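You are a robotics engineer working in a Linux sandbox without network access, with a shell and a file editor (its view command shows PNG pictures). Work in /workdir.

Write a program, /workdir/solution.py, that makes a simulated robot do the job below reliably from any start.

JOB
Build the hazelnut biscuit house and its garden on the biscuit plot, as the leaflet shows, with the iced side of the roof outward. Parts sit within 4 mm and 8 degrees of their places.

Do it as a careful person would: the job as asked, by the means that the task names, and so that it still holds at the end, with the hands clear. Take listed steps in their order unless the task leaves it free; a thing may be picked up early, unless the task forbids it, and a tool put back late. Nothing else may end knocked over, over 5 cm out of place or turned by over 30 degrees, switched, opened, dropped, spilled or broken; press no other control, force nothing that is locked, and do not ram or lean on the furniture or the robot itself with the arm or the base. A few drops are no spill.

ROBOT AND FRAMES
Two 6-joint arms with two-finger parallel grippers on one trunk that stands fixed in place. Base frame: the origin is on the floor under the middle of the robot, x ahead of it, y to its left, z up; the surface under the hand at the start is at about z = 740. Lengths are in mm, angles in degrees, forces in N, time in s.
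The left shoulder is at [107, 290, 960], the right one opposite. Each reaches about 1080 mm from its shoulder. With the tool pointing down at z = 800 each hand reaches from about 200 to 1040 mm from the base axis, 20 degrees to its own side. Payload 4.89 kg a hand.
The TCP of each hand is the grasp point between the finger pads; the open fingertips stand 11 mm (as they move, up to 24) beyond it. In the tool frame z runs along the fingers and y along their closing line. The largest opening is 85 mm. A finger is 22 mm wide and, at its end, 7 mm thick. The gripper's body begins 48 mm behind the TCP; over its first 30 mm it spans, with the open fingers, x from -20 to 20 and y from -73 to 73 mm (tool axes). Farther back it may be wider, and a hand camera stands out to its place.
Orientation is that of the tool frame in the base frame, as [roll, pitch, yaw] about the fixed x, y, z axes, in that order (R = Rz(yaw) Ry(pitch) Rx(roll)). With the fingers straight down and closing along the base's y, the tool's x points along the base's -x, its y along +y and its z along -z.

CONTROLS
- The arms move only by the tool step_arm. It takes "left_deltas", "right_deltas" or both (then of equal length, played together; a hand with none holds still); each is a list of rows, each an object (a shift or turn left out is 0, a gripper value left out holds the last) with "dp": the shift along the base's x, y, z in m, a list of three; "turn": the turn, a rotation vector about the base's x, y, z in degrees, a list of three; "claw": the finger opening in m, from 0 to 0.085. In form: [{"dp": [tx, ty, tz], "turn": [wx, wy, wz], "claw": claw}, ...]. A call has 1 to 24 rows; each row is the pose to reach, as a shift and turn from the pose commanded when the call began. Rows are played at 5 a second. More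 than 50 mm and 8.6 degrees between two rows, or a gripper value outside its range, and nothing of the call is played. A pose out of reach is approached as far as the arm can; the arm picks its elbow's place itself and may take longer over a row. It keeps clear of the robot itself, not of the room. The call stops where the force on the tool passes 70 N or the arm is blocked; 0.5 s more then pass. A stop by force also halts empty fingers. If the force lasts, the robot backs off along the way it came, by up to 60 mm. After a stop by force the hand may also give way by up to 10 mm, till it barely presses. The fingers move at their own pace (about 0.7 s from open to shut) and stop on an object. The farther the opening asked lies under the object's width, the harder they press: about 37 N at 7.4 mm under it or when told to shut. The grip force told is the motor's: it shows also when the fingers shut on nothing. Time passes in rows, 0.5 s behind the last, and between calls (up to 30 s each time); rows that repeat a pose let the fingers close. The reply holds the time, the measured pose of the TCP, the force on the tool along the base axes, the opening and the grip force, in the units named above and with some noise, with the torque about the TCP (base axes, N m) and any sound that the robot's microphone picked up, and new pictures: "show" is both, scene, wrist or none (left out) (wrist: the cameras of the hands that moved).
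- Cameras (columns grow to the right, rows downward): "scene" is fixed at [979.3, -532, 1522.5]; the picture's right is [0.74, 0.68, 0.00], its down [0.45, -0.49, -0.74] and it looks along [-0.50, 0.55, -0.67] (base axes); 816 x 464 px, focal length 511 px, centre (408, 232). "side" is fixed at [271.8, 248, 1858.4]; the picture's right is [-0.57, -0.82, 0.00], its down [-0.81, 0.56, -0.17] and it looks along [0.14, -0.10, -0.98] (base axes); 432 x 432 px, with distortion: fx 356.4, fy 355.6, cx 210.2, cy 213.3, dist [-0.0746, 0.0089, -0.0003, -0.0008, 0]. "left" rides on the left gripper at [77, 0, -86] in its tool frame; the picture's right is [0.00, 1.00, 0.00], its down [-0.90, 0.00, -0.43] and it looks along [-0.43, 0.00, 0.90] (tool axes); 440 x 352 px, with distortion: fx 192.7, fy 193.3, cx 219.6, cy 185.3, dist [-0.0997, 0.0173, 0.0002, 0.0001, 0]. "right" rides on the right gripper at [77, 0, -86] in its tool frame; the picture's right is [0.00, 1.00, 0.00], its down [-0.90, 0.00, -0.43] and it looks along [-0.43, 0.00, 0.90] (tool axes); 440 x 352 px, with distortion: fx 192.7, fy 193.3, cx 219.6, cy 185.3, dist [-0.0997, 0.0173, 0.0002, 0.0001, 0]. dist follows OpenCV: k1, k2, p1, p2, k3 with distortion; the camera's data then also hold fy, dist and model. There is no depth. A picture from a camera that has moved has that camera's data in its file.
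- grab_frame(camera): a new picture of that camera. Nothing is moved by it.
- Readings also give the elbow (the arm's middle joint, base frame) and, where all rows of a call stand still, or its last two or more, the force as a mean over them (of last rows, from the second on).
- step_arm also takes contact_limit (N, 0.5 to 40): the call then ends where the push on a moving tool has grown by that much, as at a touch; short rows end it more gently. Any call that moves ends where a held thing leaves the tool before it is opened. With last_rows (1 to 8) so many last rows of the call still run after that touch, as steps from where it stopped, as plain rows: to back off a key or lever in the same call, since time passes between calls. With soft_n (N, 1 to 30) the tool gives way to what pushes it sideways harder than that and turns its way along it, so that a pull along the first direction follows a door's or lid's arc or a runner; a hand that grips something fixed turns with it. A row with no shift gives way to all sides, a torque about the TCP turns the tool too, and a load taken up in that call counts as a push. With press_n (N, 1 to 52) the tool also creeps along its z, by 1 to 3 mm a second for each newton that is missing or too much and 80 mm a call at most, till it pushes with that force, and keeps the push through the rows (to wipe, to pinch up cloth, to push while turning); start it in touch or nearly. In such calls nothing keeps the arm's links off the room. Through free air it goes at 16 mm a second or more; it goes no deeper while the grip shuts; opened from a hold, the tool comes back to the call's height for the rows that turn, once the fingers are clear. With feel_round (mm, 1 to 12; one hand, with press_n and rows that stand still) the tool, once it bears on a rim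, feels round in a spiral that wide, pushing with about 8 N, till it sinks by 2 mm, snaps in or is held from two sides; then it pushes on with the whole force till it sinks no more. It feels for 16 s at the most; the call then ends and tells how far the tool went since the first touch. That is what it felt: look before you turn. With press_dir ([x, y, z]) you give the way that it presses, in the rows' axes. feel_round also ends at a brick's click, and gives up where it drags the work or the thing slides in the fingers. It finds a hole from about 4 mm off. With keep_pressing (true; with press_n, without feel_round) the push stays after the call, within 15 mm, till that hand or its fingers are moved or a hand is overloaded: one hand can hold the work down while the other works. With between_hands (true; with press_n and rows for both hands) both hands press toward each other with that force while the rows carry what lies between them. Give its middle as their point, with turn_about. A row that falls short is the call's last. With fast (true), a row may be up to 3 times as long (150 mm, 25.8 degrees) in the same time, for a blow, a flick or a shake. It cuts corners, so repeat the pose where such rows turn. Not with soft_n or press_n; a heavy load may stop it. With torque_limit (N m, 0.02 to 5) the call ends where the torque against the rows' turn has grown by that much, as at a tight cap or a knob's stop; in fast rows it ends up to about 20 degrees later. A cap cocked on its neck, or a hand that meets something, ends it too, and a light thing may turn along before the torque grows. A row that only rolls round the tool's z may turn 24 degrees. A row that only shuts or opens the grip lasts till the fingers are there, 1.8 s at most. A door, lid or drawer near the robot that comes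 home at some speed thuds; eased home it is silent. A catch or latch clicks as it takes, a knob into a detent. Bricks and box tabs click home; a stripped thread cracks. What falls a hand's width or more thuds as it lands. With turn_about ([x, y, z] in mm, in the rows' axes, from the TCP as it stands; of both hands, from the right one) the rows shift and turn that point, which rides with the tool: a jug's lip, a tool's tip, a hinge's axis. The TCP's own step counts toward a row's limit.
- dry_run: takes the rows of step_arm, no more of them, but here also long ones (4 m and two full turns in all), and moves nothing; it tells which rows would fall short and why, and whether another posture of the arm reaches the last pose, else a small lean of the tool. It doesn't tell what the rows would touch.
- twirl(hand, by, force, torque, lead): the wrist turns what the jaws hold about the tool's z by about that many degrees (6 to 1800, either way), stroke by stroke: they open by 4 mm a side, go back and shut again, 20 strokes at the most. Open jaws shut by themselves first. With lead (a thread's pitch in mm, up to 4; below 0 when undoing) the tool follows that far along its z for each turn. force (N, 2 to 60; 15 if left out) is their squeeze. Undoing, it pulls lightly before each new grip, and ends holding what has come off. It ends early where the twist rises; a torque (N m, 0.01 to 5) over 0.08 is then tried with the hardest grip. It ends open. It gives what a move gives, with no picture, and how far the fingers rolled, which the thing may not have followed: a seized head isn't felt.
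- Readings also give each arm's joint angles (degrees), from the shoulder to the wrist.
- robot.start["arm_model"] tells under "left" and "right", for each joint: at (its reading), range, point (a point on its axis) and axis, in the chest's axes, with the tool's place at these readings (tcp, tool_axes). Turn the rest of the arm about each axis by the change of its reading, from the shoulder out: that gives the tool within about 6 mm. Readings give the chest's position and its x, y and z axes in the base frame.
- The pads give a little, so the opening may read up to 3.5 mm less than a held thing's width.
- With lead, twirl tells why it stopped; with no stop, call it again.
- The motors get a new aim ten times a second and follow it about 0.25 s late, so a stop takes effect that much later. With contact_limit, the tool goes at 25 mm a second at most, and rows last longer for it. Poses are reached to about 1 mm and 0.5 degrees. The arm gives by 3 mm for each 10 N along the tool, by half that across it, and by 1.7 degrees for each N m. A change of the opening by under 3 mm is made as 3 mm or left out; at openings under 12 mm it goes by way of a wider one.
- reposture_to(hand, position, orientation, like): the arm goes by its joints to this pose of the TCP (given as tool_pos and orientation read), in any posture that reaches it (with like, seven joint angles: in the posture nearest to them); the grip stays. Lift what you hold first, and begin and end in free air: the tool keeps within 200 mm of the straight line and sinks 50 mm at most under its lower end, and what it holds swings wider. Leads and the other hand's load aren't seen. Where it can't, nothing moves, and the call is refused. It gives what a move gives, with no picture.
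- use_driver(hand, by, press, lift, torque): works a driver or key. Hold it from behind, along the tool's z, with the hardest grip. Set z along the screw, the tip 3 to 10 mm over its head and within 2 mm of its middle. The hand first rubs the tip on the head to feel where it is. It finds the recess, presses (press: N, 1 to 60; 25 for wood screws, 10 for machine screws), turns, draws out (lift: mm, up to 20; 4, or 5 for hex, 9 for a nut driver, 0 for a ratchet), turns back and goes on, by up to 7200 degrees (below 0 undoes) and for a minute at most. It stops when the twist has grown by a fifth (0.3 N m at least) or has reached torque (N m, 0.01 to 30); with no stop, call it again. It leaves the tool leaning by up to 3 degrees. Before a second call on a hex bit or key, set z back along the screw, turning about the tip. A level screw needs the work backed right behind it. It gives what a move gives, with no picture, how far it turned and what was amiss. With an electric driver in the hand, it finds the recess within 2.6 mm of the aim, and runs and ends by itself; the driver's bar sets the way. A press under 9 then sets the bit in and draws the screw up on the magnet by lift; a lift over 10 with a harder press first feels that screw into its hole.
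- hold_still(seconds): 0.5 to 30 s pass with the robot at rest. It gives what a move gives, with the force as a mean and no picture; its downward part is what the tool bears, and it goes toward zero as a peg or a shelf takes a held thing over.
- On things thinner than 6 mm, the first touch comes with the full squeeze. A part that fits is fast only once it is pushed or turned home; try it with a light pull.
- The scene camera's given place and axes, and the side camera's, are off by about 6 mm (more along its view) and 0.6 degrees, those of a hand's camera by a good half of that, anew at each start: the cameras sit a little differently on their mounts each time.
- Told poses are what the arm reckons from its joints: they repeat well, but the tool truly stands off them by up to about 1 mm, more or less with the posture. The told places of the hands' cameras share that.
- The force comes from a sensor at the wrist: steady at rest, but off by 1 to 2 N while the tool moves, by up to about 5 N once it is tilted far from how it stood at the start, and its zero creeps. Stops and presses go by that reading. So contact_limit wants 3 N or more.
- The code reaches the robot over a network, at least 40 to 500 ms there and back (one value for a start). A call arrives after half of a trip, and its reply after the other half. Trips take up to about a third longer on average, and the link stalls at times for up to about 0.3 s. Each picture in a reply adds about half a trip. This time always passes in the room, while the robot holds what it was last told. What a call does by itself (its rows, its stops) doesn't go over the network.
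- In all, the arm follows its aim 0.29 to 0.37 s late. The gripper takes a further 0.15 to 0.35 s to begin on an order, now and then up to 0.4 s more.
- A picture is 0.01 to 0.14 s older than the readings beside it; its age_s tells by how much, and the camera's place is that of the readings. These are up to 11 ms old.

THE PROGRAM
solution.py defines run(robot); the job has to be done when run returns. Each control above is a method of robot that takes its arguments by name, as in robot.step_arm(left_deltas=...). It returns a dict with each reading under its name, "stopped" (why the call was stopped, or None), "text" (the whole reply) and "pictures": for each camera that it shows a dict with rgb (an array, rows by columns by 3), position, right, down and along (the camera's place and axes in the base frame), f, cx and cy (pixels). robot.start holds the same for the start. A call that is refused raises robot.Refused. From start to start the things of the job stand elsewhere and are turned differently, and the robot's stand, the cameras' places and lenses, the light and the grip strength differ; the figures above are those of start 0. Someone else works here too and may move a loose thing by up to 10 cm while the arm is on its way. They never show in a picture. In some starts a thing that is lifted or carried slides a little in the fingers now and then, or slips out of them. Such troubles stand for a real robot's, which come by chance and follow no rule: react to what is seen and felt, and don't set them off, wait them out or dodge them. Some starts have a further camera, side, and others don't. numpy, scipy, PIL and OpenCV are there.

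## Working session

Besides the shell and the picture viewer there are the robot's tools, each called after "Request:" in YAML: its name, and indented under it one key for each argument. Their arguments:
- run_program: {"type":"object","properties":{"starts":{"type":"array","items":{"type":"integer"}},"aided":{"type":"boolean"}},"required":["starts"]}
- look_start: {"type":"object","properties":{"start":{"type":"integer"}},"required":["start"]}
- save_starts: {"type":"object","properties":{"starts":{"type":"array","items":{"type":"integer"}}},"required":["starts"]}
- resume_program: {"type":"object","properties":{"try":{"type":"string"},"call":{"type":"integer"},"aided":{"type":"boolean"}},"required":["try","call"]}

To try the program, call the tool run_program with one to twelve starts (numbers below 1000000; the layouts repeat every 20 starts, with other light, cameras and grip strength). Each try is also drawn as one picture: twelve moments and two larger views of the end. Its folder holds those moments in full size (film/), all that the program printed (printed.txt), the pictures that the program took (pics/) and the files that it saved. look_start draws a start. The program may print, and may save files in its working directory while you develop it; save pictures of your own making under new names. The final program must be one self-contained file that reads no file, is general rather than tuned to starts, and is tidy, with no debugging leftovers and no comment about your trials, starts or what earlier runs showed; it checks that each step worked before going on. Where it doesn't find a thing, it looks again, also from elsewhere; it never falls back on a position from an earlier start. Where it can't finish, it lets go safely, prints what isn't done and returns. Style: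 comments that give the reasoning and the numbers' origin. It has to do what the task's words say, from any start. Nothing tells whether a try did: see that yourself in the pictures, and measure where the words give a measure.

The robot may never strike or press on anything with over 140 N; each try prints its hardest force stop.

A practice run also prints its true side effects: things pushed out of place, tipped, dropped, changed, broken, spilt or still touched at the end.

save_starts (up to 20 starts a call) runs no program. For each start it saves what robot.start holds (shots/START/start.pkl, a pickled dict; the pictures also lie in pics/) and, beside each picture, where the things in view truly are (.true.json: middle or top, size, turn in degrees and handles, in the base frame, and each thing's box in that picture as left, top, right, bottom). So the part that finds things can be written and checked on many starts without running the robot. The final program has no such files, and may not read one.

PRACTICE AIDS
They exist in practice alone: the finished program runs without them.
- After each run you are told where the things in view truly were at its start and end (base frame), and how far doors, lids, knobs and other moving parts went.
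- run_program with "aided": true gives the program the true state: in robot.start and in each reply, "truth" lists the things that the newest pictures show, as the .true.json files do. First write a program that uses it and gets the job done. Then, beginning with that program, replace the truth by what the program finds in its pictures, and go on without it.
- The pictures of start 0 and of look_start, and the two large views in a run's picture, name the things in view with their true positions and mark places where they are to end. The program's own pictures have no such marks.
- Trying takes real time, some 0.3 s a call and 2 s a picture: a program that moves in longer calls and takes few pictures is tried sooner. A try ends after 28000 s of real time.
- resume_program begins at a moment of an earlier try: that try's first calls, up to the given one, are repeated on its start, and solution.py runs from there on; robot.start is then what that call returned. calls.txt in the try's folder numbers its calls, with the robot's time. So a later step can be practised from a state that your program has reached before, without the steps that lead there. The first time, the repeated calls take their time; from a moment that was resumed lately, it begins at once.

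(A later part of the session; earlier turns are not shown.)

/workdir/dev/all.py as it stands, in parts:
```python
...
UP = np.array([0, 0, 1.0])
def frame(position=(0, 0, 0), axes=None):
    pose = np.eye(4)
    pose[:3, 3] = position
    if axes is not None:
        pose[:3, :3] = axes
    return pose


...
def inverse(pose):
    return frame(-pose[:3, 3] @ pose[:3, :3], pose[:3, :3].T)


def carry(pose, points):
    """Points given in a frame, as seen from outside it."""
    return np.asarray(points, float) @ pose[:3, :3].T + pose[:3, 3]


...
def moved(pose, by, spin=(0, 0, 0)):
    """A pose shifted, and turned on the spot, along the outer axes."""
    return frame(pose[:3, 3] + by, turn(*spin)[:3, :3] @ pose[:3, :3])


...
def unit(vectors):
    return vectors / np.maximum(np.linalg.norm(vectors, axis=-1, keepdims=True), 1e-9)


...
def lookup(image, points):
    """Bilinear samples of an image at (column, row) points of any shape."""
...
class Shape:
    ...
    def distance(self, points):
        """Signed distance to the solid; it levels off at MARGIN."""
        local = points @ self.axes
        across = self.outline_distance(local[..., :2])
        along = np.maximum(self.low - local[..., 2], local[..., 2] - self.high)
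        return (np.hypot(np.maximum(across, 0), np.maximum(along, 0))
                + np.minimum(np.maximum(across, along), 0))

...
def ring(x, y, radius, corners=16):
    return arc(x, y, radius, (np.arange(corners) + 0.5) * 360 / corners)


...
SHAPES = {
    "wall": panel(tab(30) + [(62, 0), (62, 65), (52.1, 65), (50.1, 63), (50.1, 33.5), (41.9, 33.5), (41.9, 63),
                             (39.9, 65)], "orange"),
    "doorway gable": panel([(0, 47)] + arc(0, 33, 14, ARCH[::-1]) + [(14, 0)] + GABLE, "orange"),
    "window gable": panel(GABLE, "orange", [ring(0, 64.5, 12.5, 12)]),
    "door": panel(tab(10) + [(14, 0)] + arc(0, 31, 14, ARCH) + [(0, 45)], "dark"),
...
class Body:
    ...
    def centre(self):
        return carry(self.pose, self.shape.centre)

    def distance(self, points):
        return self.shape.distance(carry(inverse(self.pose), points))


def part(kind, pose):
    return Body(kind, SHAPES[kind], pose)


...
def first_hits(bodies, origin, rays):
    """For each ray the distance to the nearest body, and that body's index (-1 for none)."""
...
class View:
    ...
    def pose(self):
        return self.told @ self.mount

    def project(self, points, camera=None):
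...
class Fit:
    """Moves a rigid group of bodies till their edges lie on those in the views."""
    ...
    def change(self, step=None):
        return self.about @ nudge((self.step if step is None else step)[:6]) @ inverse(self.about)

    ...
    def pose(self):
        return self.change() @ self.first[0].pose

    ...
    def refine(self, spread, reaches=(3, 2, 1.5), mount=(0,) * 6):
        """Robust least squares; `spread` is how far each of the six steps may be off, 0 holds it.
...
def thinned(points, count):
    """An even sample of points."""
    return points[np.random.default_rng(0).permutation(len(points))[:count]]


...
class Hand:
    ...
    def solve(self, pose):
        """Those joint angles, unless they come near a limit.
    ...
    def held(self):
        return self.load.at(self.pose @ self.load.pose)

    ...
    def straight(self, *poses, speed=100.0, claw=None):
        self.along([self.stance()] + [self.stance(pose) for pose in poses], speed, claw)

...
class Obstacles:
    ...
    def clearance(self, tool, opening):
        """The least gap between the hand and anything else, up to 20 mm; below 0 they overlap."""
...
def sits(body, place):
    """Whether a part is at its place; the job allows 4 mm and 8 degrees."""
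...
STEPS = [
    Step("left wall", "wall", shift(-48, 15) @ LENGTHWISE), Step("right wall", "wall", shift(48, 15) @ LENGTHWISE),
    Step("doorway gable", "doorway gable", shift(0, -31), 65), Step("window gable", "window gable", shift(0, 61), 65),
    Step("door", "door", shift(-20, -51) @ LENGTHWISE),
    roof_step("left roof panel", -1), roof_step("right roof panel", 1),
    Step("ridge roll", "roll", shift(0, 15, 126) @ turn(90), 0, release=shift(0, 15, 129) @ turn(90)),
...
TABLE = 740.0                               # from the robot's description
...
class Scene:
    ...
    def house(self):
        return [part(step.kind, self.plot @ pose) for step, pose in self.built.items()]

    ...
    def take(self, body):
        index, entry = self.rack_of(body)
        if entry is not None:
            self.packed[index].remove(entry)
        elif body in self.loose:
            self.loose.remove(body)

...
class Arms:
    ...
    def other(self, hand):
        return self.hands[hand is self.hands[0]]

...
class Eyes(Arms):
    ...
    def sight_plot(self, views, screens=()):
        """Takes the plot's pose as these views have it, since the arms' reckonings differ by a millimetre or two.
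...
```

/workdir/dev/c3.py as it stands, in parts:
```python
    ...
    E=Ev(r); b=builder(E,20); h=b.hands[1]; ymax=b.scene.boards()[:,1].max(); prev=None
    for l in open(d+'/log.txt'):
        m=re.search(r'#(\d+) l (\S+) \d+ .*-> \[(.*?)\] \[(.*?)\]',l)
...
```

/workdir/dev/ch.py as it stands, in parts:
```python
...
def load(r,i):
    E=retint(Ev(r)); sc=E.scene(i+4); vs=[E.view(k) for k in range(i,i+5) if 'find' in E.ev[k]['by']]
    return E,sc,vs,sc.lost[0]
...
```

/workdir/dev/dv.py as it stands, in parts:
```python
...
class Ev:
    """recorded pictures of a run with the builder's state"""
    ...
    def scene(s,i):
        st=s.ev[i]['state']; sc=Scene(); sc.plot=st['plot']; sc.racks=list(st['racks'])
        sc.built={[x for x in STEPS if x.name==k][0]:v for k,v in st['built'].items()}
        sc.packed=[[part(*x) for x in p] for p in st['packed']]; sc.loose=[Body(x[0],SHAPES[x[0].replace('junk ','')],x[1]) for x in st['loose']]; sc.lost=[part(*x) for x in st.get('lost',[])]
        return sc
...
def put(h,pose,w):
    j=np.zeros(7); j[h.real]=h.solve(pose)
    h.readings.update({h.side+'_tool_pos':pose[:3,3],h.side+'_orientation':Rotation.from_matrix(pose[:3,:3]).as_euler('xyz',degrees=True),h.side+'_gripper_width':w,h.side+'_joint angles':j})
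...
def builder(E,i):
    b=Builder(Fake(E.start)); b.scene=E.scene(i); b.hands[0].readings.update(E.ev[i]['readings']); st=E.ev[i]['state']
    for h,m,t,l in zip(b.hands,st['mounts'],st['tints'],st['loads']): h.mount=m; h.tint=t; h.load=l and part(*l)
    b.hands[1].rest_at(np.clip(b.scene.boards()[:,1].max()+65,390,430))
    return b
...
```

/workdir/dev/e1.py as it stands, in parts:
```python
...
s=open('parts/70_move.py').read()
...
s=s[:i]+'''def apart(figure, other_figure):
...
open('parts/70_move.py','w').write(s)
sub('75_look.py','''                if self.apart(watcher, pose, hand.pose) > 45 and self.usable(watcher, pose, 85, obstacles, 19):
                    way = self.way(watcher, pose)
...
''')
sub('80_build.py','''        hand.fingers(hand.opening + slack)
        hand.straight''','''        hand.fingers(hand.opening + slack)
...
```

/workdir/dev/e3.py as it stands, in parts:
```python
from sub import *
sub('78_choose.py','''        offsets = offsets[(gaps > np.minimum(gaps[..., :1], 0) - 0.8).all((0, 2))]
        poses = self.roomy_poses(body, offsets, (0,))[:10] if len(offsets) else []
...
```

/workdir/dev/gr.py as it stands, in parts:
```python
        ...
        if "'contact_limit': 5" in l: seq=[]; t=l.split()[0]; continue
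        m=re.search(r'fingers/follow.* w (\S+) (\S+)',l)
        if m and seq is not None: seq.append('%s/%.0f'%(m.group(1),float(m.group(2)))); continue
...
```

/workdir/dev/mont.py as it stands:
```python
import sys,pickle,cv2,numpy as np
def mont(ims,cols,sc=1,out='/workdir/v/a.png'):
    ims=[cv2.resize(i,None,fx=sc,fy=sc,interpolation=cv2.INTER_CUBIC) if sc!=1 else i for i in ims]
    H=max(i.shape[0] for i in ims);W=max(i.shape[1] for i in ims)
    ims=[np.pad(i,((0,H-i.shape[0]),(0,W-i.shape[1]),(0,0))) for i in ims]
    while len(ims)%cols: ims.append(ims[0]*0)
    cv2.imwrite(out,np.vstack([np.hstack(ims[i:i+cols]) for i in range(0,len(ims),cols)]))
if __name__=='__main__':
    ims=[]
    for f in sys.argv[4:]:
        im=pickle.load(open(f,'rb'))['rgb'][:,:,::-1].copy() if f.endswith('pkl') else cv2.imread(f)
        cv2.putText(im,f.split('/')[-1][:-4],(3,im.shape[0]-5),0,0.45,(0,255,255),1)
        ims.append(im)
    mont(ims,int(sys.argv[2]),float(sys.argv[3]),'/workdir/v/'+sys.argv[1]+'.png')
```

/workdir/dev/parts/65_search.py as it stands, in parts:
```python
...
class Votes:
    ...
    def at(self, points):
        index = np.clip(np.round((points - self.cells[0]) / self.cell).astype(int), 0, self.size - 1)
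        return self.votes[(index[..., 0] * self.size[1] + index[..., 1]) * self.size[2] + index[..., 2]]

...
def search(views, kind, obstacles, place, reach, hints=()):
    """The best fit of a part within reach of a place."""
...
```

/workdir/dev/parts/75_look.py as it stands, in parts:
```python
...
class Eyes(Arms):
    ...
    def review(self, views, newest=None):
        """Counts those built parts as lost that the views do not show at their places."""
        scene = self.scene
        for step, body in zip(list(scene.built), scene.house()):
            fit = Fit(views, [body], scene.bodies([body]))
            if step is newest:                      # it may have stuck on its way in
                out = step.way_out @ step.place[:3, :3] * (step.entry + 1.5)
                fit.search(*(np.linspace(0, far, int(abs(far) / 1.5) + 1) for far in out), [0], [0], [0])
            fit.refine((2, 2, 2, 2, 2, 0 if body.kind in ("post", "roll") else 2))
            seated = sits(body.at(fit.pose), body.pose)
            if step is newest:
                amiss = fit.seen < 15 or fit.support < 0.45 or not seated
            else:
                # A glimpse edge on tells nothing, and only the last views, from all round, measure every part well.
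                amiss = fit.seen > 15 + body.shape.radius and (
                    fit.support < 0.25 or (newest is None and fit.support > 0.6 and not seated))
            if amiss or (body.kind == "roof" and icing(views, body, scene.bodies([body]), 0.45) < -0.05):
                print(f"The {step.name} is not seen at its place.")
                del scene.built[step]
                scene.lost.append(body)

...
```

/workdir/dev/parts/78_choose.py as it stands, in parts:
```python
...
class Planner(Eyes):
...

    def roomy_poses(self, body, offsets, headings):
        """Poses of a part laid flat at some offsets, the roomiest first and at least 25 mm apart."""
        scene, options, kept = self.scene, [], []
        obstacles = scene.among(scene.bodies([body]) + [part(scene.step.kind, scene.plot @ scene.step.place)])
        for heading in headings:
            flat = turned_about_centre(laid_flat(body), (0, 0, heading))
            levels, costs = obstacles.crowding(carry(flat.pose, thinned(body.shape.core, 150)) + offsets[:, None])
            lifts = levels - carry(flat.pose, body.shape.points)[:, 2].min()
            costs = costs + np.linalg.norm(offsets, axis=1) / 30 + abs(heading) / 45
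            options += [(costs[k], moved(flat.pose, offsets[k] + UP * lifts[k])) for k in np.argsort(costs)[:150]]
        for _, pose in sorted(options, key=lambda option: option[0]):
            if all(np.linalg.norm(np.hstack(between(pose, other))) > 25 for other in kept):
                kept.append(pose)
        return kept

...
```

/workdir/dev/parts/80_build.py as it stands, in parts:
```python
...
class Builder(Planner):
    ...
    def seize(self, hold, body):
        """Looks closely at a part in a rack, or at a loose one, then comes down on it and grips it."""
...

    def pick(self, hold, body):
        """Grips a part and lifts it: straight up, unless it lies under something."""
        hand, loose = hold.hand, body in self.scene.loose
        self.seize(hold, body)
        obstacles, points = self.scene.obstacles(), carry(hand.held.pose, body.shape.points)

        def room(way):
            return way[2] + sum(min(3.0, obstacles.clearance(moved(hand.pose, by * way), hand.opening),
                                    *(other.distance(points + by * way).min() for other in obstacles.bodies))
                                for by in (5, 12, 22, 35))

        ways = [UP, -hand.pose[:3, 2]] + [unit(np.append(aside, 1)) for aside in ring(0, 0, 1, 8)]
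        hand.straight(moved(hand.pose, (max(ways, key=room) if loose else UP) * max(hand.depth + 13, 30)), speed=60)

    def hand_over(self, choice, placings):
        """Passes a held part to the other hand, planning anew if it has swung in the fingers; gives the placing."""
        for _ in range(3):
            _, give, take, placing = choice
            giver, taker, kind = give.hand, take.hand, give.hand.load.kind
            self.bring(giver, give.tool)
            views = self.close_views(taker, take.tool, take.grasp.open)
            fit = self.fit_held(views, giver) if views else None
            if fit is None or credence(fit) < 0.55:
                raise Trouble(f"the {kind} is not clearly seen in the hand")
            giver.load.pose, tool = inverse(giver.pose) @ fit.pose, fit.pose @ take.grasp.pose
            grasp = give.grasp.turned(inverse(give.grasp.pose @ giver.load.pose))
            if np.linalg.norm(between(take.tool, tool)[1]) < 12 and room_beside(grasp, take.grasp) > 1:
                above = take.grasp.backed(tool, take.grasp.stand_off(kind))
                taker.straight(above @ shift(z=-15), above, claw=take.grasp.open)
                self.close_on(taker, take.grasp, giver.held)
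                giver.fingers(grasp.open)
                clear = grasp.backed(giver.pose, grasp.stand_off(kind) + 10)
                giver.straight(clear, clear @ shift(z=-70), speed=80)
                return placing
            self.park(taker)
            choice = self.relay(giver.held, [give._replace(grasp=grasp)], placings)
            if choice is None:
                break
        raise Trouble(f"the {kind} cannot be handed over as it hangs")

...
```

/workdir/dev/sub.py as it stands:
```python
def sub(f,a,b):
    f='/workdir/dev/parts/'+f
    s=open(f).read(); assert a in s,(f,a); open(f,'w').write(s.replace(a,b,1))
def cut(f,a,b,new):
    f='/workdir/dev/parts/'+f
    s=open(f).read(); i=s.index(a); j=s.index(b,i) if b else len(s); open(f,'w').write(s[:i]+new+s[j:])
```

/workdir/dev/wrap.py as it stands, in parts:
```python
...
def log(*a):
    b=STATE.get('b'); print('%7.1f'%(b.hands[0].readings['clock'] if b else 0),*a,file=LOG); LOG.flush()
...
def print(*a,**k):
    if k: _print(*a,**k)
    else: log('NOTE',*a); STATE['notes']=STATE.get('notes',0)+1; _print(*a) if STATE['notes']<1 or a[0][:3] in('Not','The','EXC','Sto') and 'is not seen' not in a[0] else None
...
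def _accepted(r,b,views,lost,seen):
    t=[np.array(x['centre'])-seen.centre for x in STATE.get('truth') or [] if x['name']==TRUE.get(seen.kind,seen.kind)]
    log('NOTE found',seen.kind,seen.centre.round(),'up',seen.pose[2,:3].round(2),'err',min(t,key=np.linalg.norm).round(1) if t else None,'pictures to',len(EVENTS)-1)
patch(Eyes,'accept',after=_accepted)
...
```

View /workdir/v/a.png

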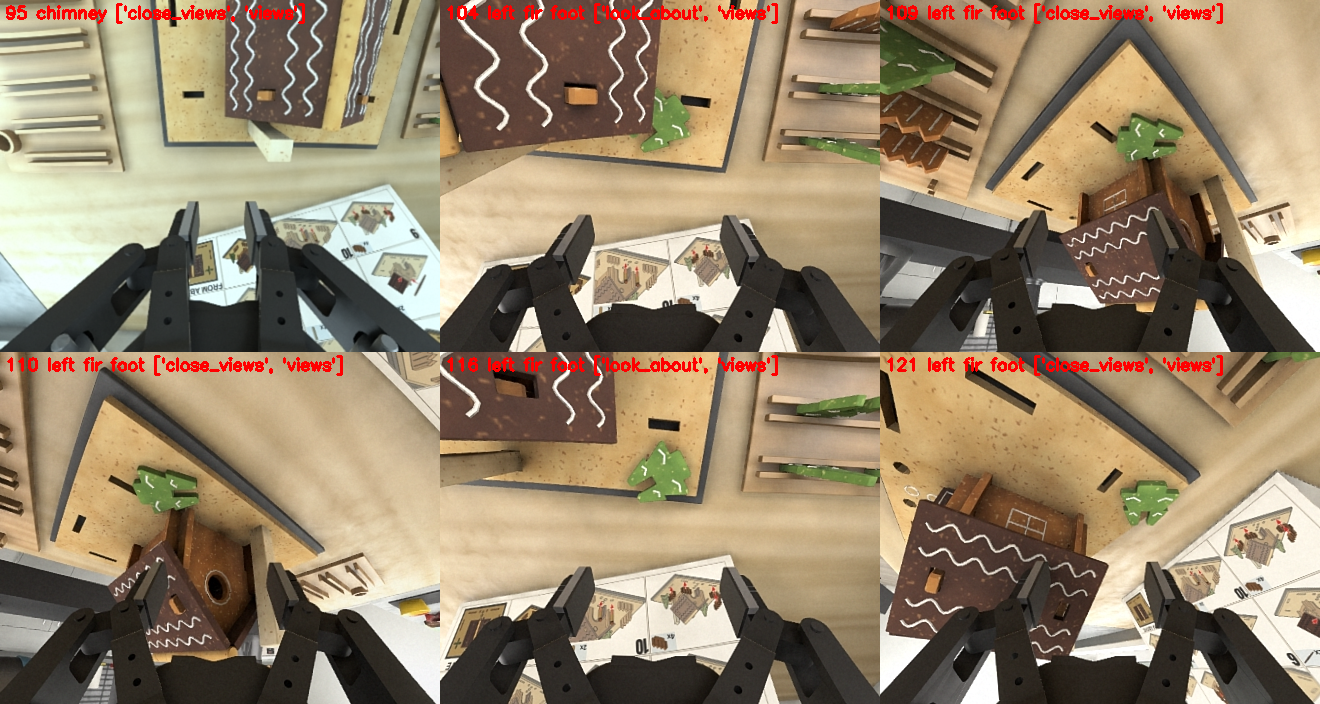

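```bash
cd /workdir/dev; cat parts/65_search.py
```

```text
# ----------------------------------------------------------------------------- searching for a fallen part

class Votes:
    """What the views say, for each cell of the space about a place, on whether a part is there.

    A view votes for a cell that it sees in the part's colour, and more strongly against one
    that it sees in another.  It abstains where a known thing hides the cell or has that colour.
    The chimney has the wood's colour, so for it the votes go to edges that nothing known explains.
    """

    def __init__(self, views, kind, obstacles, place, reach):
        self.kind, self.cell, known = kind, reach / 50, pieces(obstacles.bodies)
        axes = [place[0] + span(reach, self.cell), place[1] + span(reach, self.cell),
                TABLE + np.arange(0.5 - self.cell, 180, self.cell)]
        self.cells, self.size = grid(*axes).astype(np.float32), np.array([len(axis) for axis in axes])
        total, voters = np.zeros((2, len(self.cells)), np.float32)
        for view in views:
            depth, index = view.trace(known)
            pixels = view.project(self.cells)
            nearer = (np.linalg.norm(self.cells - view.pose[:3, 3], axis=1)
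                      < lookup(np.minimum(depth, 1e4).astype(np.float32), pixels / 2) + 1)
            total += nearer * lookup(np.float32(self.ballot(view, known, index) * view.clear), pixels)
            voters += nearer * lookup(view.clear, pixels)
        self.votes = total / np.maximum(voters, 2.5)
        self.votes[(self.cells[:, :2] == self.cells[0, :2]).any(1) | (self.cells == self.cells[-1]).any(1)] = 0
        self.votes[self.cells[:, 2] < TABLE - 1] = -2
        # The leaflet's print mimics the parts, and where it may stand a part can only lie flat.
        self.votes[(obstacles.leaflet_gap(self.cells) < 0) & (self.cells[:, 2] > TABLE + 20)] = -2
        for body in known:
            near = np.flatnonzero((abs(self.cells - body.centre) < body.shape.radius).all(1) & (self.votes > -1))
            self.votes[near[body.distance(self.cells[near]) < -1.5]] = -2

    def ballot(self, view, known, index):
        """One view's vote for each of its pixels; `index` tells which known thing each should show."""
        def spread(mask):
            return cv2.resize(cv2.dilate(np.float32(mask), np.ones((3, 3))), view.clear.shape[::-1])

        colours = np.array([body.shape.colour for body in known] + [None], object)[index]
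        if self.kind == "chimney":
            rims = np.hypot(*np.gradient(index)) > 0
            return (view.edginess() * cv2.dilate(view.likeness("pale"), np.ones((5, 5)))
                    * (1 - spread(rims | ~np.isin(colours, ["biscuit", None]))))
        votes = [np.clip(4 * view.likeness(piece.shape.colour) - 2, -2, 1 - spread(colours == piece.shape.colour))
                 for piece in pieces([part(self.kind, np.eye(4))])]
        return np.max(votes, 0)

    def at(self, points):
        index = np.clip(np.round((points - self.cells[0]) / self.cell).astype(int), 0, self.size - 1)
        return self.votes[(index[..., 0] * self.size[1] + index[..., 1]) * self.size[2] + index[..., 2]]

    def guesses(self, count=6):
        """Poses that put the part in the cells voted for, and its surroundings not, the best first.

        A crowd of random poses, most of them flat or upright, is thinned out while each is jiggled ever less.
        """
        shape, random = SHAPES[self.kind], np.random.default_rng(0)
        flat = grid(span(78, 2), [0], span(134, 2))
        distance = shape.distance(flat)
        middle = flat[distance < 0].mean(0)
        inside = thinned(flat[distance < -1], 90) - middle
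        outside = thinned(flat[(distance > 3) & (distance < 8)], 70) - middle
        if self.kind == "chimney":
            inside = thinned(shape.points, 110) - middle
            outside = inside[:50] * (1.9, 1.9, 1.1)

        def scores(places, spins):
            axes = np.swapaxes(spins.as_matrix(), 1, 2)
            return (self.at(inside @ axes + places[:, None]).mean(1)
                    - np.maximum(self.at(outside @ axes + places[:, None]), 0).mean(1))

        seeds = np.argsort(-self.votes)[:max(np.sum(self.votes > 0.4), 500)]
        total = 40000
        angles = random.uniform(0, 360, (total, 3))
        resting = np.c_[random.choice([-90, 0, 90], 28000), np.zeros(28000)]
        angles[:len(resting), :2] = resting + random.normal(0, 8, resting.shape)
        spins = Rotation.from_euler("xyz", angles, degrees=True)
        places = self.cells[random.choice(seeds, total)] - spins.apply(random.choice(inside, total))
        score = scores(places, spins)
        for crowd, size in zip(np.geomspace(4000, 300, 70).astype(int), np.geomspace(8, 0.8, 70)):
            keep = np.argsort(-score)[:crowd]
            places, spins, score = places[keep], spins[keep], score[keep]
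            steps = random.normal(0, size, (crowd, 6)) * (random.random((crowd, 6)) < 0.5)
            new_places = places + steps[:, :3]
            new_spins = spins * Rotation.from_rotvec(steps[:, 3:] / (0.7 * shape.radius))
            new_score = scores(new_places, new_spins)
            better = new_score > score
            places = np.where(better[:, None], new_places, places)
            spins = Rotation.from_quat(np.where(better[:, None], new_spins.as_quat(), spins.as_quat()))
            score = np.maximum(score, new_score)
        guesses = []
        for k in np.argsort(-score):
            body = part(self.kind, frame(places[k], spins[k].as_matrix()) @ shift(*-middle))
            if all(other.distance(carry(body.pose, shape.points)).max() > 6 for other in guesses):
                guesses.append(body)
            if len(guesses) == count:
                break
        return guesses

    def resting(self):
        """The chimney's best poses on its end and on its side at each level; chance may miss its thin edges."""
        shape, (rows, columns, _), pad = SHAPES[self.kind], self.size, int(70 / self.cell)
        votes = np.pad(self.votes.reshape(self.size), ((pad, pad), (pad, pad), (0, 0)))
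        points = thinned(shape.points, 110)
        for level, (tip, rise, yaws) in itertools.product(LEVELS, ((0, 65, span(45, 15)), (90, 9, span(90, 3)))):
            poses = [shift(*self.cells[0, :2], level + rise) @ turn(z=yaw) @ turn(tip) @ shift(*-shape.centre)
                     for yaw in yaws]
            indices = (np.round((carry(pose, points) - self.cells[0]) / self.cell).astype(int) for pose in poses)
            scores = np.array([sum(votes[i:i + rows, j:j + columns, k] for i, j, k in index + (pad, pad, 0))
                               for index in indices])
            best, i, j = np.unravel_index(scores.argmax(), scores.shape)
            yield part(self.kind, moved(poses[best], (i * self.cell, j * self.cell, 0)))


def match(views, body, known):
    """Fits a part that may lie anyhow."""
    round_about_z = body.kind in ("post", "roll")
    return Fit(views, [body], known).refine((4, 4, 4, 6, 6, 0 if round_about_z else 6), (4, 3, 2, 1.5))


def credence(fit):
    """A fit's support, cut down unless the inside has the part's colour and the part rests on something."""
    bodies, fill = [body.at(fit.change() @ body.pose) for body in fit.first], []
    for body, view in itertools.product(bodies, fit.views):
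        points = carry(body.pose, thinned(body.shape.core, 100))
        sight, pixels = points - view.pose[:3, 3], view.project(points)
        seen = first_hits(fit.others, view.pose[:3, 3], unit(sight))[0] > np.linalg.norm(sight, axis=1)
        fill.extend(lookup(view.likeness(body.shape.colour), pixels)[seen & (lookup(view.clear, pixels) > 0.9)])
    points = np.vstack([carry(body.pose, body.shape.core) for body in bodies])
    gaps = np.min([points[:, 2] - TABLE] + [other.distance(points) for other in fit.others], 0)
    if not fill or gaps.min() > 12 or np.mean(gaps < -1) > 0.3:
        return 0.0
    return fit.support * min(1.0, np.mean(fill) / 0.4)


def worth(fit):
    """The length of outline that has an edge, less half of that which has none."""
    return max(fit.seen, 60) * (1.5 * credence(fit) - 0.5)


def turned_about_centre(body, spin):
    return body.at(shift(*body.centre) @ turn(*spin) @ shift(*-body.centre) @ body.pose)


def search(views, kind, obstacles, place, reach, hints=()):
    """The best fit of a part within reach of a place."""
    if kind == "chimney":                           # it is found by its edges, and the leaflet's rim would do as well
        for view in views:
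            view.clear *= 1 - view.paper()
    known, votes = obstacles.bodies, Votes(views, kind, obstacles, place, reach)
    guesses = votes.guesses() + (list(votes.resting()) if kind == "chimney" else [])
    guesses += [hint for hint in hints if np.linalg.norm(hint.centre[:2] - place[:2]) < reach]
    best = max((match(views, body, known) for body in guesses), key=worth)
    found = part(kind, best.pose)
    flips = [turned_about_centre(found, angle * found.pose[:3, axis]) for axis, angle in ((0, 0), (0, 180), (1, 180))]
    best = max((match(views, body, known) for body in flips), key=worth)
    # An outline tells little of a slight tilt, and most fallen parts lie flat on the table, a rack or the plot.
    flat, flats = laid_flat(part(kind, best.pose)), []
    for level in LEVELS:
        body = flat.at(moved(flat.pose, UP * (level - carry(flat.pose, flat.shape.points)[:, 2].min())))
        fit = Fit(views, [body], known, frame(body.centre))
        flats.append(fit.search(span(9, 1.5), span(9, 1.5), [0], [0], [0], span(4, 2)).refine((3, 3, 1, 0, 0, 4)))
    flat = max(flats, key=worth)
    if worth(flat) > 0.95 * worth(best):
        best = flat
    if kind in ("roll", "chimney"):                 # only their small ends tell where they lie lengthwise
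        along = Fit(views, [part(kind, best.pose)], known).search([0], [0], span(66, 1.5), [0], [0], [0])
        best = max(best, along.refine((2, 2, 3, 1, 1, 0)), key=worth)
    return best


def laid_flat(body):
    """The part turned the shortest way onto a face, or a rod onto its side."""
    up = body.pose[2, :3]
    if body.kind in ("post", "roll"):
        face = unit(up * (1, 1, 0))
    else:
        face = np.sign(up) * np.eye(3)[0 if body.kind == "chimney" and abs(up[0]) > abs(up[1]) else 1]
    axis = np.cross(body.pose[:3, :3] @ face, UP)
    return turned_about_centre(body, unit(axis) * np.degrees(np.arctan2(np.linalg.norm(axis), face @ up)))


def settled(body, obstacles):
    """A fallen part let down onto what lies under it: the boards' heights are known better than seen."""
    if body.kind in ("post", "roll"):               # of its many poses, the one with y upmost
        up = body.pose[2, :3]
        body = body.at(body.pose @ turn(z=np.degrees(np.arctan2(-up[0], up[1]))))
    points = carry(body.pose, np.vstack([body.shape.points, body.shape.core]))
    need = obstacles.heights(0)[obstacles.cells(points)] - points[:, 2]
    arms, need = (points - body.centre)[abs(need) < 6], need[abs(need) < 6]
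    if not len(need) or np.linalg.norm(between(body.pose, laid_flat(body).pose)[1]) > 22:      # it leans
        return body
    tilts = grid(span(4, 0.25), span(4, 0.25))
    rise = (need - np.radians(tilts) @ np.array([arms[:, 1], -arms[:, 0]])).max(1)
    best = np.argmin(rise + 0.1 * np.linalg.norm(tilts, axis=1))
    if abs(rise[best]) > 3.5:
        return body
    return body.at(shift(z=rise[best]) @ turned_about_centre(body, (*tilts[best], 0)).pose)
```

```bash
cd /workdir/dev; nproc; cat > /tmp/ed.py <<'EOF'
from sub import *
sub('65_search.py','''def credence(fit):
    """A fit's support, cut down unless the inside has the part's colour and the part rests on something."""
    bodies, fill = [body.at(fit.change() @ body.pose) for body in fit.first], []
    for body, view in itertools.product(bodies, fit.views):
        points = carry(body.pose, thinned(body.shape.core, 100))
        sight, pixels = points - view.pose[:3, 3], view.project(points)
        seen = first_hits(fit.others, view.pose[:3, 3], unit(sight))[0] > np.linalg.norm(sight, axis=1)
        fill.extend(lookup(view.likeness(body.shape.colour), pixels)[seen & (lookup(view.clear, pixels) > 0.9)])
    points = np.vstack([carry(body.pose, body.shape.core) for body in bodies])
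    gaps = np.min([points[:, 2] - TABLE] + [other.distance(points) for other in fit.others], 0)
    if not fill or gaps.min() > 12 or np.mean(gaps < -1) > 0.3:
        return 0.0
    return fit.support * min(1.0, np.mean(fill) / 0.4)
''','''def filling(fit):
    """From 0 to 1, how well what the views show inside a fitted outline has the part's colour."""
    likeness = []
    for body, view in itertools.product(fit.first, fit.views):
        points = carry(fit.change() @ body.pose, thinned(body.shape.core, 100))
        sight, pixels = points - view.pose[:3, 3], view.project(points)
        seen = first_hits(fit.others, view.pose[:3, 3], unit(sight))[0] > np.linalg.norm(sight, axis=1)
        likeness.extend(lookup(view.likeness(body.shape.colour), pixels)[seen & (lookup(view.clear, pixels) > 0.9)])
    return np.mean(likeness) if likeness else 0.0


def credence(fit):
    """A fit's support, cut down unless the inside has the part's colour and the part rests on something."""
    points = np.vstack([carry(fit.change() @ body.pose, body.shape.core) for body in fit.first])
    gaps = np.min([points[:, 2] - TABLE] + [other.distance(points) for other in fit.others], 0)
    if gaps.min() > 12 or np.mean(gaps < -1) > 0.3:
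        return 0.0
    return fit.support * min(1.0, filling(fit) / 0.4)
''')
EOF
PYTHONPATH=. python /tmp/ed.py
cat > t11.py <<'EOF'
import os
os.environ['OMP_NUM_THREADS']=os.environ['OPENBLAS_NUM_THREADS']='1'
from dv import *
from multiprocessing import Pool
def job(run):
    E=Ev(run); out=[]; groups=[]; cur=[]
    for i,e in enumerate(E.ev):
        tag='check' if 'check' in e['by'] else 'build' if e['by'][-4:-2]==['build','close_views'] else None
        if tag and cur and cur[-1][1]==tag and cur[-1][0]==i-1: cur.append((i,tag))
        else:
            if cur: groups.append(cur)
            cur=[(i,tag)] if tag else []
    if cur: groups.append(cur)
    for g in groups:
        idx=[i for i,_ in g]; tag=g[0][1]; views=[E.view(i) for i in idx]; b=builder(E,idx[-1]); sc=b.scene
        if tag=='check': b.sight_plot(views)
        newest=E.ev[idx[0]]['step']
        def measure(step,body,state):
            fit=Fit(views,[body],sc.bodies([body]))
            if state=='new' or state=='absentnew':
                o=step.way_out@step.place[:3,:3]*(step.entry+1.5)
                fit.search(*(np.linspace(0,far,int(abs(far)/1.5)+1) for far in o),[0],[0],[0])
            fit.refine((2,2,2,2,2,0 if body.kind in('post','roll') else 2))
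            out.append((run,idx[0],tag,state,step.name,body.kind,fit.seen,fit.support,filling(fit),sits(body.at(fit.pose),body.pose)))
        for step,body in zip(list(sc.built),sc.house()):
            if tag=='check' or step.name==newest or body.kind in('roll','chimney','door','post'):
                measure(step,body,'new' if tag=='build' and step.name==newest else 'old')
        if tag=='build':
            for step in [s for s in STEPS if s not in sc.built][:4]:
                measure(step,part(step.kind,sc.plot@step.place),'absent')
    return out
runs=[os.path.basename(d) for d in sorted(glob.glob('/workdir/runs/04[0256]_*'))]
with Pool(os.cpu_count()) as p: rows=sum(p.map(job,runs),[])
pickle.dump(rows,open('fill.pkl','wb'))
EOF
time timeout 560 python t11.py; cat > t12.py <<'EOF'
from dv import *
rows=pickle.load(open('fill.pkl','rb'))
for k in SHAPES:
    for tag,state in (('check','old'),('build','new'),('build','old'),('build','absent')):
        R=[r for r in rows if r[5]==k and r[2]==tag and r[3]==state and r[6]>(15 if state=='new' else 15+SHAPES[k].radius)]
        N=len([r for r in rows if r[5]==k and r[2]==tag and r[3]==state])
        if not R: print(k,tag,state,0,'of',N); continue
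        a=np.array([r[7:9] for r in R]); q=[0,3,50] if state!='absent' else [50,97,100]
        print('%-14s %s %-6s %3d of %3d'%(k,tag,state,len(R),N),'sup',np.percentile(a[:,0],q),'fill',np.percentile(a[:,1],q))
EOF
python t12.py
```

```text
2
wall check old 0 of 78
wall           build new     76 of  76 sup [0.74 0.78 0.89] fill [0.79 0.79 0.86]
wall build old 0 of 0
wall           build absent  38 of  38 sup [0. 0. 0.] fill [0.   0.03 0.03]
doorway gable  check old     30 of  39 sup [0.64 0.65 0.74] fill [0.87 0.89 0.94]
doorway gable  build new     39 of  39 sup [0.68 0.69 0.75] fill [0.95 0.96 0.98]
doorway gable build old 0 of 0
doorway gable  build absent  76 of  76 sup [0.01 0.03 0.04] fill [0.13 0.26 0.28]
window gable check old 0 of 39
window gable   build new     39 of  39 sup [0.6  0.62 0.73] fill [0.97 0.98 1.  ]
window gable build old 0 of 0
window gable   build absent 115 of 115 sup [0.01 0.03 0.04] fill [0.12 0.21 0.22]
door           check old     27 of  39 sup [0.62 0.63 0.72] fill [0.86 0.88 0.92]
door           build new     38 of  38 sup [0.66 0.68 0.8 ] fill [0.87 0.87 0.96]
door           build old      1 of 544 sup [0.71 0.71 0.71] fill [0.96 0.96 0.96]
door           build absent  57 of 154 sup [0. 0. 0.] fill [0.03 0.08 0.13]
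roof           check old     78 of  78 sup [0.68 0.73 0.83] fill [0.85 0.87 0.96]
roof           build new     81 of  81 sup [0.08 0.64 0.77] fill [0.72 0.81 0.96]
roof build old 0 of 0
roof           build absent 309 of 310 sup [0.01 0.03 0.06] fill [0.02 0.12 0.15]
foot           check old     65 of  78 sup [0.69 0.7  0.8 ] fill [0.79 0.8  0.9 ]
foot           build new     75 of  75 sup [0.67 0.7  0.76] fill [0.89 0.92 0.97]
foot build old 0 of 0
foot           build absent 118 of 317 sup [0. 0. 0.] fill [0. 0. 0.]
crown          check old     78 of  78 sup [0.73 0.77 0.84] fill [0.91 0.93 0.97]
crown          build new     79 of  79 sup [0.64 0.67 0.77] fill [0.95 0.96 0.98]
crown build old 0 of 0
crown          build absent 193 of 308 sup [0.   0.04 0.06] fill [0.   0.3  0.31]
fence          check old    150 of 156 sup [0.74 0.78 0.91] fill [0.92 0.93 0.98]
fence          build new    154 of 154 sup [0.82 0.87 0.95] fill [0.98 0.99 1.  ]
fence build old 0 of 0
fence          build absent 203 of 618 sup [0.   0.   0.16] fill [0.01 0.19 0.3 ]
post           check old     78 of  78 sup [0.68 0.77 0.88] fill [0.42 0.43 0.66]
post           build new     76 of  76 sup [0.69 0.75 0.89] fill [0.21 0.27 0.59]
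post           build old     38 of  38 sup [0.76 0.76 0.85] fill [0.27 0.28 0.44]
post           build absent 219 of 307 sup [0.13 0.21 0.22] fill [0.17 0.29 0.33]
roll           check old     39 of  39 sup [0.58 0.88 0.94] fill [0.01 0.63 0.79]
roll           build new     40 of  40 sup [0.83 0.97 1.  ] fill [0.61 0.64 0.8 ]
roll           build old     61 of 423 sup [0.41 0.43 0.94] fill [0.03 0.55 0.86]
roll           build absent 121 of 158 sup [0.5  0.66 0.67] fill [0.01 0.06 0.08]
chimney        check old     39 of  39 sup [0.77 0.78 0.88] fill [0.45 0.48 0.56]
chimney        build new     39 of  39 sup [0.66 0.67 0.79] fill [0.38 0.39 0.46]
chimney        build old      2 of 381 sup [0.82 0.83 0.87] fill [0.8  0.81 0.84]
chimney        build absent   3 of 162 sup [0.28 0.28 0.28] fill [0.2  0.21 0.21]
real	1m36.939s
user	3m8.501s
sys	0m2.322s
```

```bash
cd /workdir/dev; sed -i "s/if tag=='check' or step.name==newest or body.kind in('roll','chimney','door','post'):/if True:/" t11.py; timeout 560 python t11.py; python - <<'EOF'
from dv import *
rows=pickle.load(open('fill.pkl','rb'))
for k in SHAPES:
    for tag,lim in (('check',12),('build',15+SHAPES[k].radius)):
        A=[r for r in rows if r[5]==k and r[2]==tag and r[3]=='old']; R=[r for r in A if r[6]>lim]
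        if R:
            a=np.array([r[7:9] for r in R]); print('%-14s %s %4d of %4d'%(k,tag,len(R),len(A)),'sup',np.sort(a[:,0])[:4],'fill',np.sort(a[:,1])[:4],'unseated',sum(not r[9] for r in R))
for r in rows:
    if r[3]=='new' and (r[7]<0.5 or not r[9]): print(r)
EOF
```

```text
wall           check   78 of   78 sup [0.51 0.54 0.62 0.62] fill [0.77 0.84 0.84 0.85] unseated 0
wall           build  159 of 1358 sup [0.44 0.5  0.53 0.56] fill [0.85 0.88 0.88 0.89] unseated 0
doorway gable  check   39 of   39 sup [0.64 0.65 0.68 0.69] fill [0.78 0.86 0.86 0.87] unseated 0
doorway gable  build  117 of  621 sup [0.41 0.42 0.46 0.46] fill [0.9  0.9  0.9  0.91] unseated 0
window gable   check   39 of   39 sup [0.57 0.64 0.64 0.68] fill [0.43 0.56 0.62 0.71] unseated 0
window gable   build   40 of  582 sup [0.59 0.59 0.6  0.6 ] fill [0.96 0.98 0.98 0.99] unseated 0
door           check   39 of   39 sup [0.59 0.62 0.63 0.63] fill [0.74 0.8  0.83 0.84] unseated 0
door           build    1 of  544 sup [0.71] fill [0.96] unseated 0
roof           check   78 of   78 sup [0.68 0.7  0.73 0.73] fill [0.85 0.85 0.87 0.88] unseated 1
roof           build  542 of  967 sup [0.53 0.59 0.6  0.6 ] fill [0.74 0.76 0.76 0.77] unseated 2
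foot           check   78 of   78 sup [0.68 0.69 0.69 0.71] fill [0.79 0.8  0.8  0.81] unseated 0
foot           build   76 of  656 sup [0.69 0.69 0.7  0.72] fill [0.85 0.86 0.88 0.9 ] unseated 0
crown          check   78 of   78 sup [0.73 0.75 0.77 0.77] fill [0.91 0.92 0.93 0.93] unseated 0
crown          build    3 of  499 sup [0.73 0.77 0.82] fill [0.99 1.   1.  ] unseated 0
fence          check  156 of  156 sup [0.74 0.76 0.76 0.77] fill [0.92 0.92 0.92 0.92] unseated 0
fence          build  300 of  534 sup [0.65 0.72 0.72 0.75] fill [0.88 0.91 0.97 0.97] unseated 0
post           check   78 of   78 sup [0.68 0.72 0.76 0.77] fill [0.42 0.42 0.43 0.43] unseated 0
post           build   38 of   38 sup [0.76 0.76 0.77 0.78] fill [0.27 0.28 0.28 0.29] unseated 0
roll           check   39 of   39 sup [0.58 0.87 0.9  0.9 ] fill [0.01 0.63 0.65 0.68] unseated 0
roll           build   61 of  423 sup [0.41 0.42 0.44 0.44] fill [0.03 0.35 0.6  0.63] unseated 0
chimney        check   39 of   39 sup [0.77 0.78 0.78 0.8 ] fill [0.45 0.47 0.49 0.51] unseated 0
chimney        build    2 of  381 sup [0.82 0.92] fill [0.8  0.88] unseated 0
('040_start214', 55, 'build', 'new', 'right roof panel', 'roof', np.float64(199.46898003912864), np.float64(0.08069477268604693), np.float64(0.7226499240461832), np.False_)
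```

```bash
cd /workdir/dev; cat > /tmp/ed.py <<'EOF'
from sub import *
cut('75_look.py','''            seated = sits(body.at(fit.pose), body.pose)
''','''            if amiss or (body.kind == "roof"''','''            seated = sits(body.at(fit.pose), body.pose)
            support = fit.support * (filling(fit) > 0.15)       # the bare ridge has its edges where the roll's would be
            if step is newest:
                amiss = fit.seen < 15 or support < 0.45 or not seated
            elif newest is None:                    # views from all round measure every part well
                amiss = fit.seen > 12 and (support < 0.25 or (support > 0.6 and not seated))
            else:                                   # a glimpse edge on tells nothing
                amiss = fit.seen > 15 + body.shape.radius and support < 0.25
''')
cut('80_build.py','''    def pick(self, hold, body):''','''    def hand_over(''','''    def pick(self, hold, body):
        """Grips a part and lifts it: straight up, unless it lies under something."""
        hand, loose = hold.hand, body in self.scene.loose
        self.seize(hold, body)
        rise = max(hand.depth + 13, 30)
        way = self.lifting(hand, rise) if loose else UP * rise
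        hand.straight(moved(hand.pose, way), speed=60)
        hand.home = moved(hand.home, way * (1, 1, 0))       # a spot that it can come down on from above

''')
sub('78_choose.py','''    def roomy_poses(self''','''    def lifting(self, hand, rise):
        """The shift that takes a gripped part out from under an eave or the like, so that it can go on straight up."""
        obstacles, points = self.scene.obstacles(), carry(hand.held.pose, hand.load.shape.points)

        def gap(by):
            return min(6.0, obstacles.clearance(moved(hand.pose, by), hand.opening),
                       *(other.distance(points + by).min() for other in obstacles.bodies))

        def room(way):
            out = sum(min(gap(unit(way) * by), 3) for by in (5, 12, 22)) + min(gap(way), 3)
            return out + 3 * min(gap(way + UP * up) for up in range(8, 120, 8)) - np.linalg.norm(way[:2]) / 30

        slants = [UP, -hand.pose[:3, 2]] + [unit(np.append(aside, 1)) for aside in ring(0, 0, 1, 8) + ring(0, 0, 2, 8)]
        ways = [UP * rise] + [slant * length for slant in slants[1:] for length in (rise, rise + 25)]
        return max((way for way in ways if hand.solve(moved(hand.pose, way)) is not None), key=room, default=UP * rise)

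    def roomy_poses(self''')
EOF
PYTHONPATH=. python /tmp/ed.py
cat > t.py <<'EOF'
from dv import *
import re
# all loose picks of the recorded runs: how the new lift would go
for d in sorted(glob.glob('/workdir/runs/04[256]_*')):
    run=os.path.basename(d) if (os:=__import__('os')) else 0
    txt=open(d+'/log.txt').read()
    if 'NOTE found' not in txt: continue
    E=Ev(run)
    for i,e in enumerate(E.ev[:-1]):
        if 'seize' in e['by'] and 'seize' not in E.ev[i+1]['by'] and e['state']['loose']:
            sc=E.scene(i); step=[s for s in STEPS if s.name==e['step']][0]
            bs=[x for x in sc.loose if x.kind==step.kind]
            if not bs: continue
            # tool pose at the grip
            L=txt.split('picture %d '%i)[1].split('\n')
            g=[l for l in L[:12] if 'fingers/follow' in l]
            if not g: continue
            m=re.search(r'-> \[(.*?)\] \[(.*?)\].* w (\S+)',g[0]); P=np.array(m.group(1).split(),float); O=np.array(m.group(2).split(),float)
            tool=frame(P,Rotation.from_euler('xyz',O,degrees=True).as_matrix())
            b=builder(E,i); body=[x for x in b.scene.loose if x.kind==step.kind][0]
            if np.linalg.norm(body.centre-P)>110: continue
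            h=b.hands[e['cam']=='left']
            if h.solve(tool) is None: continue
            put(h,tool,float(m.group(3))); h.load=part(body.kind,inverse(tool)@body.pose); b.scene.take(body)
            t=time.time(); rise=max(h.depth+13,30); w=b.lifting(h,rise); t=time.time()-t
            ob=b.scene.obstacles(); pts=carry(body.pose,body.shape.points)
            gap=lambda by:min(ob.clearance(moved(tool,by),h.opening),*(o.distance(pts+by).min() for o in ob.bodies))
            col=lambda w:min(gap(w+UP*u) for u in range(8,120,8))
            print(run[-8:],i,body.kind,body.centre.round(),'way',w.round(),'out',np.round([gap(w*s) for s in (0,.2,.5,1)],1),'column %.1f (straight up %.1f) %.1fs'%(col(w),col(UP*rise),t))
EOF
timeout 560 python t.py
```

```text
start204 102 fence [475. 285. 768.] way [ 0.  0. 39.] out [-1.2  0.3 10.5 20. ] column 20.0 (straight up 20.0) 3.8s
start204 133 post [376. 323. 776.] way [ 0.  0. 32.] out [-4.5 -3.7  5.9 20. ] column 20.0 (straight up 20.0) 3.4s
start312 45 window gable [ 730. -383.  765.] way [20.  8. 21.] out [ 3.1  7.1 13.1 18.6] column 18.6 (straight up 3.1) 2.9s
start312 137 post [599. 264. 756.] way [ 0.  0. 30.] out [ 0.   4.7 12.3 20. ] column 20.0 (straight up 20.0) 3.2s
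start404 131 post [380. 234. 754.] way [  8. -20.  21.] out [ 0.   4.   4.8 13.2] column 20.0 (straight up 20.0) 3.7s
start501 59 roof [ 493. -233.  765.] way [ 0.  0. 30.] out [ 5.4 11.4 20.  20. ] column 20.0 (straight up 20.0) 3.0s
start501 71 roof [ 495. -231.  765.] way [ 0.  0. 30.] out [ 5.6 11.6 20.  20. ] column 20.0 (straight up 20.0) 3.1s
start501 88 roll [332. 349. 763.] way [ 0.  0. 30.] out [ 0.   3.5  8.9 20. ] column 20.0 (straight up 20.0) 4.8s
start501 110 foot [562. 157. 764.] way [22. 17. 48.] out [ 0.   9.5 12.6 11. ] column 11.0 (straight up -3.3) 4.1s
start501 122 foot [586. 186. 764.] way [ 0.  0. 30.] out [ 0.  6. 15. 20.] column 19.7 (straight up 19.7) 4.4s
start501 147 crown [563. 245. 752.] way [ 0.  0. 30.] out [ 0.1  4.3 10.2 15.8] column 18.4 (straight up 18.4) 3.9s
start501 176 fence [372.  94. 780.] way [-7. -4. 40.] out [-0.5  3.7  6.1 19.8] column 20.0 (straight up 14.7) 3.0s
start501 210 fence [472. 334. 768.] way [ 0.  0. 33.] out [-0.9  0.5  7.4 20. ] column 20.0 (straight up 20.0) 2.3s
start504 29 wall [ 546. -130.  764.] way [ 0.  0. 30.] out [ 0.  6. 15. 20.] column 20.0 (straight up 20.0) 2.4s
start504 81 door [549.  74. 744.] way [ 0.  0. 30.] out [ 0.6  6.   8.4 19.3] column 20.0 (straight up 20.0) 2.4s
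start504 100 roof [ 522. -333.  771.] way [20.  8. 21.] out [-3.1 -0.9  4.6 14.8] column 16.1 (straight up -3.2) 2.6s
start504 126 roof [ 513. -288.  770.] way [20.  8. 21.] out [-3.2 -3.5  2.3 12.6] column 12.6 (straight up -3.2) 2.6s
start504 150 roof [ 518. -284.  773.] way [ 25. -10.  13.] out [-2.   1.8  6.  13.8] column 20.0 (straight up -2.0) 3.2s
start504 162 roof [ 519. -284.  772.] way [20. -8. 21.] out [-2.5  1.   7.4 16.9] column 16.9 (straight up -1.2) 3.9s
start504 174 roof [ 519. -283.  771.] way [20. -8. 21.] out [-1.8 -1.8  4.9 14.4] column 17.7 (straight up -0.4) 3.6s
start504 200 roof [ 593. -227.  788.] way [-12. -28.  31.] out [-2.1  3.6 13.  20. ] column 20.0 (straight up 6.1) 2.4s
start504 224 roof [ 412. -117.  764.] way [ 0.  0. 30.] out [ 0.   6.  12.2 12.2] column 12.2 (straight up 12.2) 1.5s
start504 253 foot [576. 286. 776.] way [-11.   1.  50.] out [-0.5  1.9 16.7 20. ] column 20.0 (straight up 20.0) 2.4s
start504 287 crown [401. -71. 794.] way [ 0.  0. 40.] out [-0.4 -0.3 10.5 20. ] column 20.0 (straight up 20.0) 3.4s
start504 304 fence [646.  76. 749.] way [ 0.  0. 30.] out [ 0.2  3.6  9.5 20. ] column 20.0 (straight up 20.0) 3.2s
start504 324 fence [396. -61. 775.] way [ 0.  0. 40.] out [-1.4  0.   9.  20. ] column 20.0 (straight up 20.0) 3.2s
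start504 341 fence [526. 175. 768.] way [-1. -0. 33.] out [-0.9  0.   7.7 20. ] column 20.0 (straight up 20.0) 3.2s
start508 53 window gable [ 724. -158.  814.] way [ 0.  0. 53.] out [-0.2  2.9 18.7 20. ] column 20.0 (straight up 20.0) 3.7s
start508 82 roof [ 581. -288.  796.] way [ 0.  0. 44.] out [-0.7  0.2 13.4 20. ] column 20.0 (straight up 20.0) 2.4s
start508 104 roll [557. 207. 749.] way [ 0.  0. 30.] out [ 0.7  3.8 11.5 20. ] column 20.0 (straight up 20.0) 2.9s
start508 117 chimney [694. -43. 825.] way [-1.  0. 70.] out [-0.4  4.   3.9 12.5] column 17.9 (straight up 4.5) 2.7s
start508 147 foot [673. 290. 776.] way [-10.   1.  50.] out [ 0.1  2.1 17.  20. ] column 20.0 (straight up 20.0) 2.6s
start508 159 foot [658. 301. 760.] way [20.  8. 21.] out [-0.9  2.8  8.5 18. ] column 18.0 (straight up 5.1) 2.6s
start508 198 fence [554. 211. 748.] way [ 0.  0. 30.] out [ 0.   3.5  8.3 19.4] column 20.0 (straight up 20.0) 2.5s
start508 234 fence [516. -47. 764.] way [ 0.  0. 30.] out [ 0.   6.  14.3 14.3] column 7.8 (straight up 7.8) 3.3s
start508 269 post [476. 223. 746.] way [ 0.  0. 30.] out [ 0.5  6.5 13.4 20. ] column 20.0 (straight up 20.0) 1.8s
start508 291 post [505. 244. 754.] way [ 0.  0. 30.] out [ 0.  6. 15. 20.] column 20.0 (straight up 20.0) 2.5s
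start512 29 wall [ 535. -267.  780.] way [ 0.  0. 51.] out [ 1.  10.1 20.  20. ] column 20.0 (straight up 20.0) 3.6s
start512 51 wall [ 608. -118.  797.] way [ 0.  0. 50.] out [-0.4  9.6 20.  20. ] column 20.0 (straight up 20.0) 2.6s
start512 94 roof [ 725. -220.  755.] way [ 0.  0. 30.] out [ 0.4  3.1  8.1 20. ] column 20.0 (straight up 20.0) 3.9s
start517 53 window gable [695. -36. 821.] way [ 0.  0. 54.] out [ 0.6 11.5 20.  20. ] column 20.0 (straight up 20.0) 2.2s
start517 91 chimney [ 709. -141.  757.] way [ 0.  0. 33.] out [ 0.   0.6  8.4 20. ] column 20.0 (straight up 20.0) 2.2s
start517 159 post [532. 280. 755.] way [ 0.  0. 30.] out [ 0.1  6.1 11.1 20. ] column 20.0 (straight up 20.0) 3.0s
start517 173 post [558. 284. 754.] way [-20.   8.  21.] out [ 0.3  4.3  7.  15.2] column 20.0 (straight up 20.0) 2.8s
start517 195 post [568. 323. 762.] way [ 0.  0. 30.] out [ 0.  6. 15. 20.] column 20.0 (straight up 20.0) 3.0s
start519 42 wall [ 470. -165.  759.] way [ 0.  0. 30.] out [ 0.5  6.2 15.1 20. ] column 20.0 (straight up 20.0) 2.4s
start519 65 window gable [ 734. -212.  759.] way [ 0.  0. 30.] out [ 0.2  5.9 13.7 20. ] column 20.0 (straight up 20.0) 2.5s
start519 77 window gable [ 733. -210.  759.] way [ 0.  0. 30.] out [ 1.1  6.7 15.5 20. ] column 20.0 (straight up 20.0) 2.5s
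start519 101 window gable [ 730. -206.  756.] way [ 2. 10. 28.] out [-0.2  2.8  9.3 20. ] column 20.0 (straight up 20.0) 2.4s
start519 171 roof [ 582. -197.  763.] way [ 0.  0. 30.] out [ 0.1  6.1 15.  20. ] column 20.0 (straight up 20.0) 2.7s
start519 217 roll [602. 176. 754.] way [ 0.  0. 30.] out [ 0.   2.7  9.4 19.3] column 20.0 (straight up 20.0) 4.3s
start519 239 foot [654.  99. 787.] way [ 0.  0. 50.] out [-0.3  9.8 20.  20. ] column 20.0 (straight up 20.0) 3.7s
start519 257 foot [ 593. -132.  788.] way [ 0.  0. 51.] out [ 0.2 10.4 11.6  8.3] column 13.8 (straight up 13.8) 2.9s
start519 284 fence [606. 161. 750.] way [ 0.  0. 30.] out [ 1.8  3.6  7.9 18.5] column 20.0 (straight up 20.0) 2.7s
start519 305 fence [436. -60. 747.] way [ 0.  0. 30.] out [ 1.3  4.8 11.3 20. ] column 20.0 (straight up 20.0) 2.0s
start519 347 post [430.  49. 746.] way [ 0.  0. 30.] out [ 1.5  7.5 16.5 20. ] column 20.0 (straight up 20.0) 2.3s
start519 362 post [392.  50. 746.] way [ 0.  0. 30.] out [ 0.9  6.9 15.9 20. ] column 20.0 (straight up 20.0) 2.1s
```

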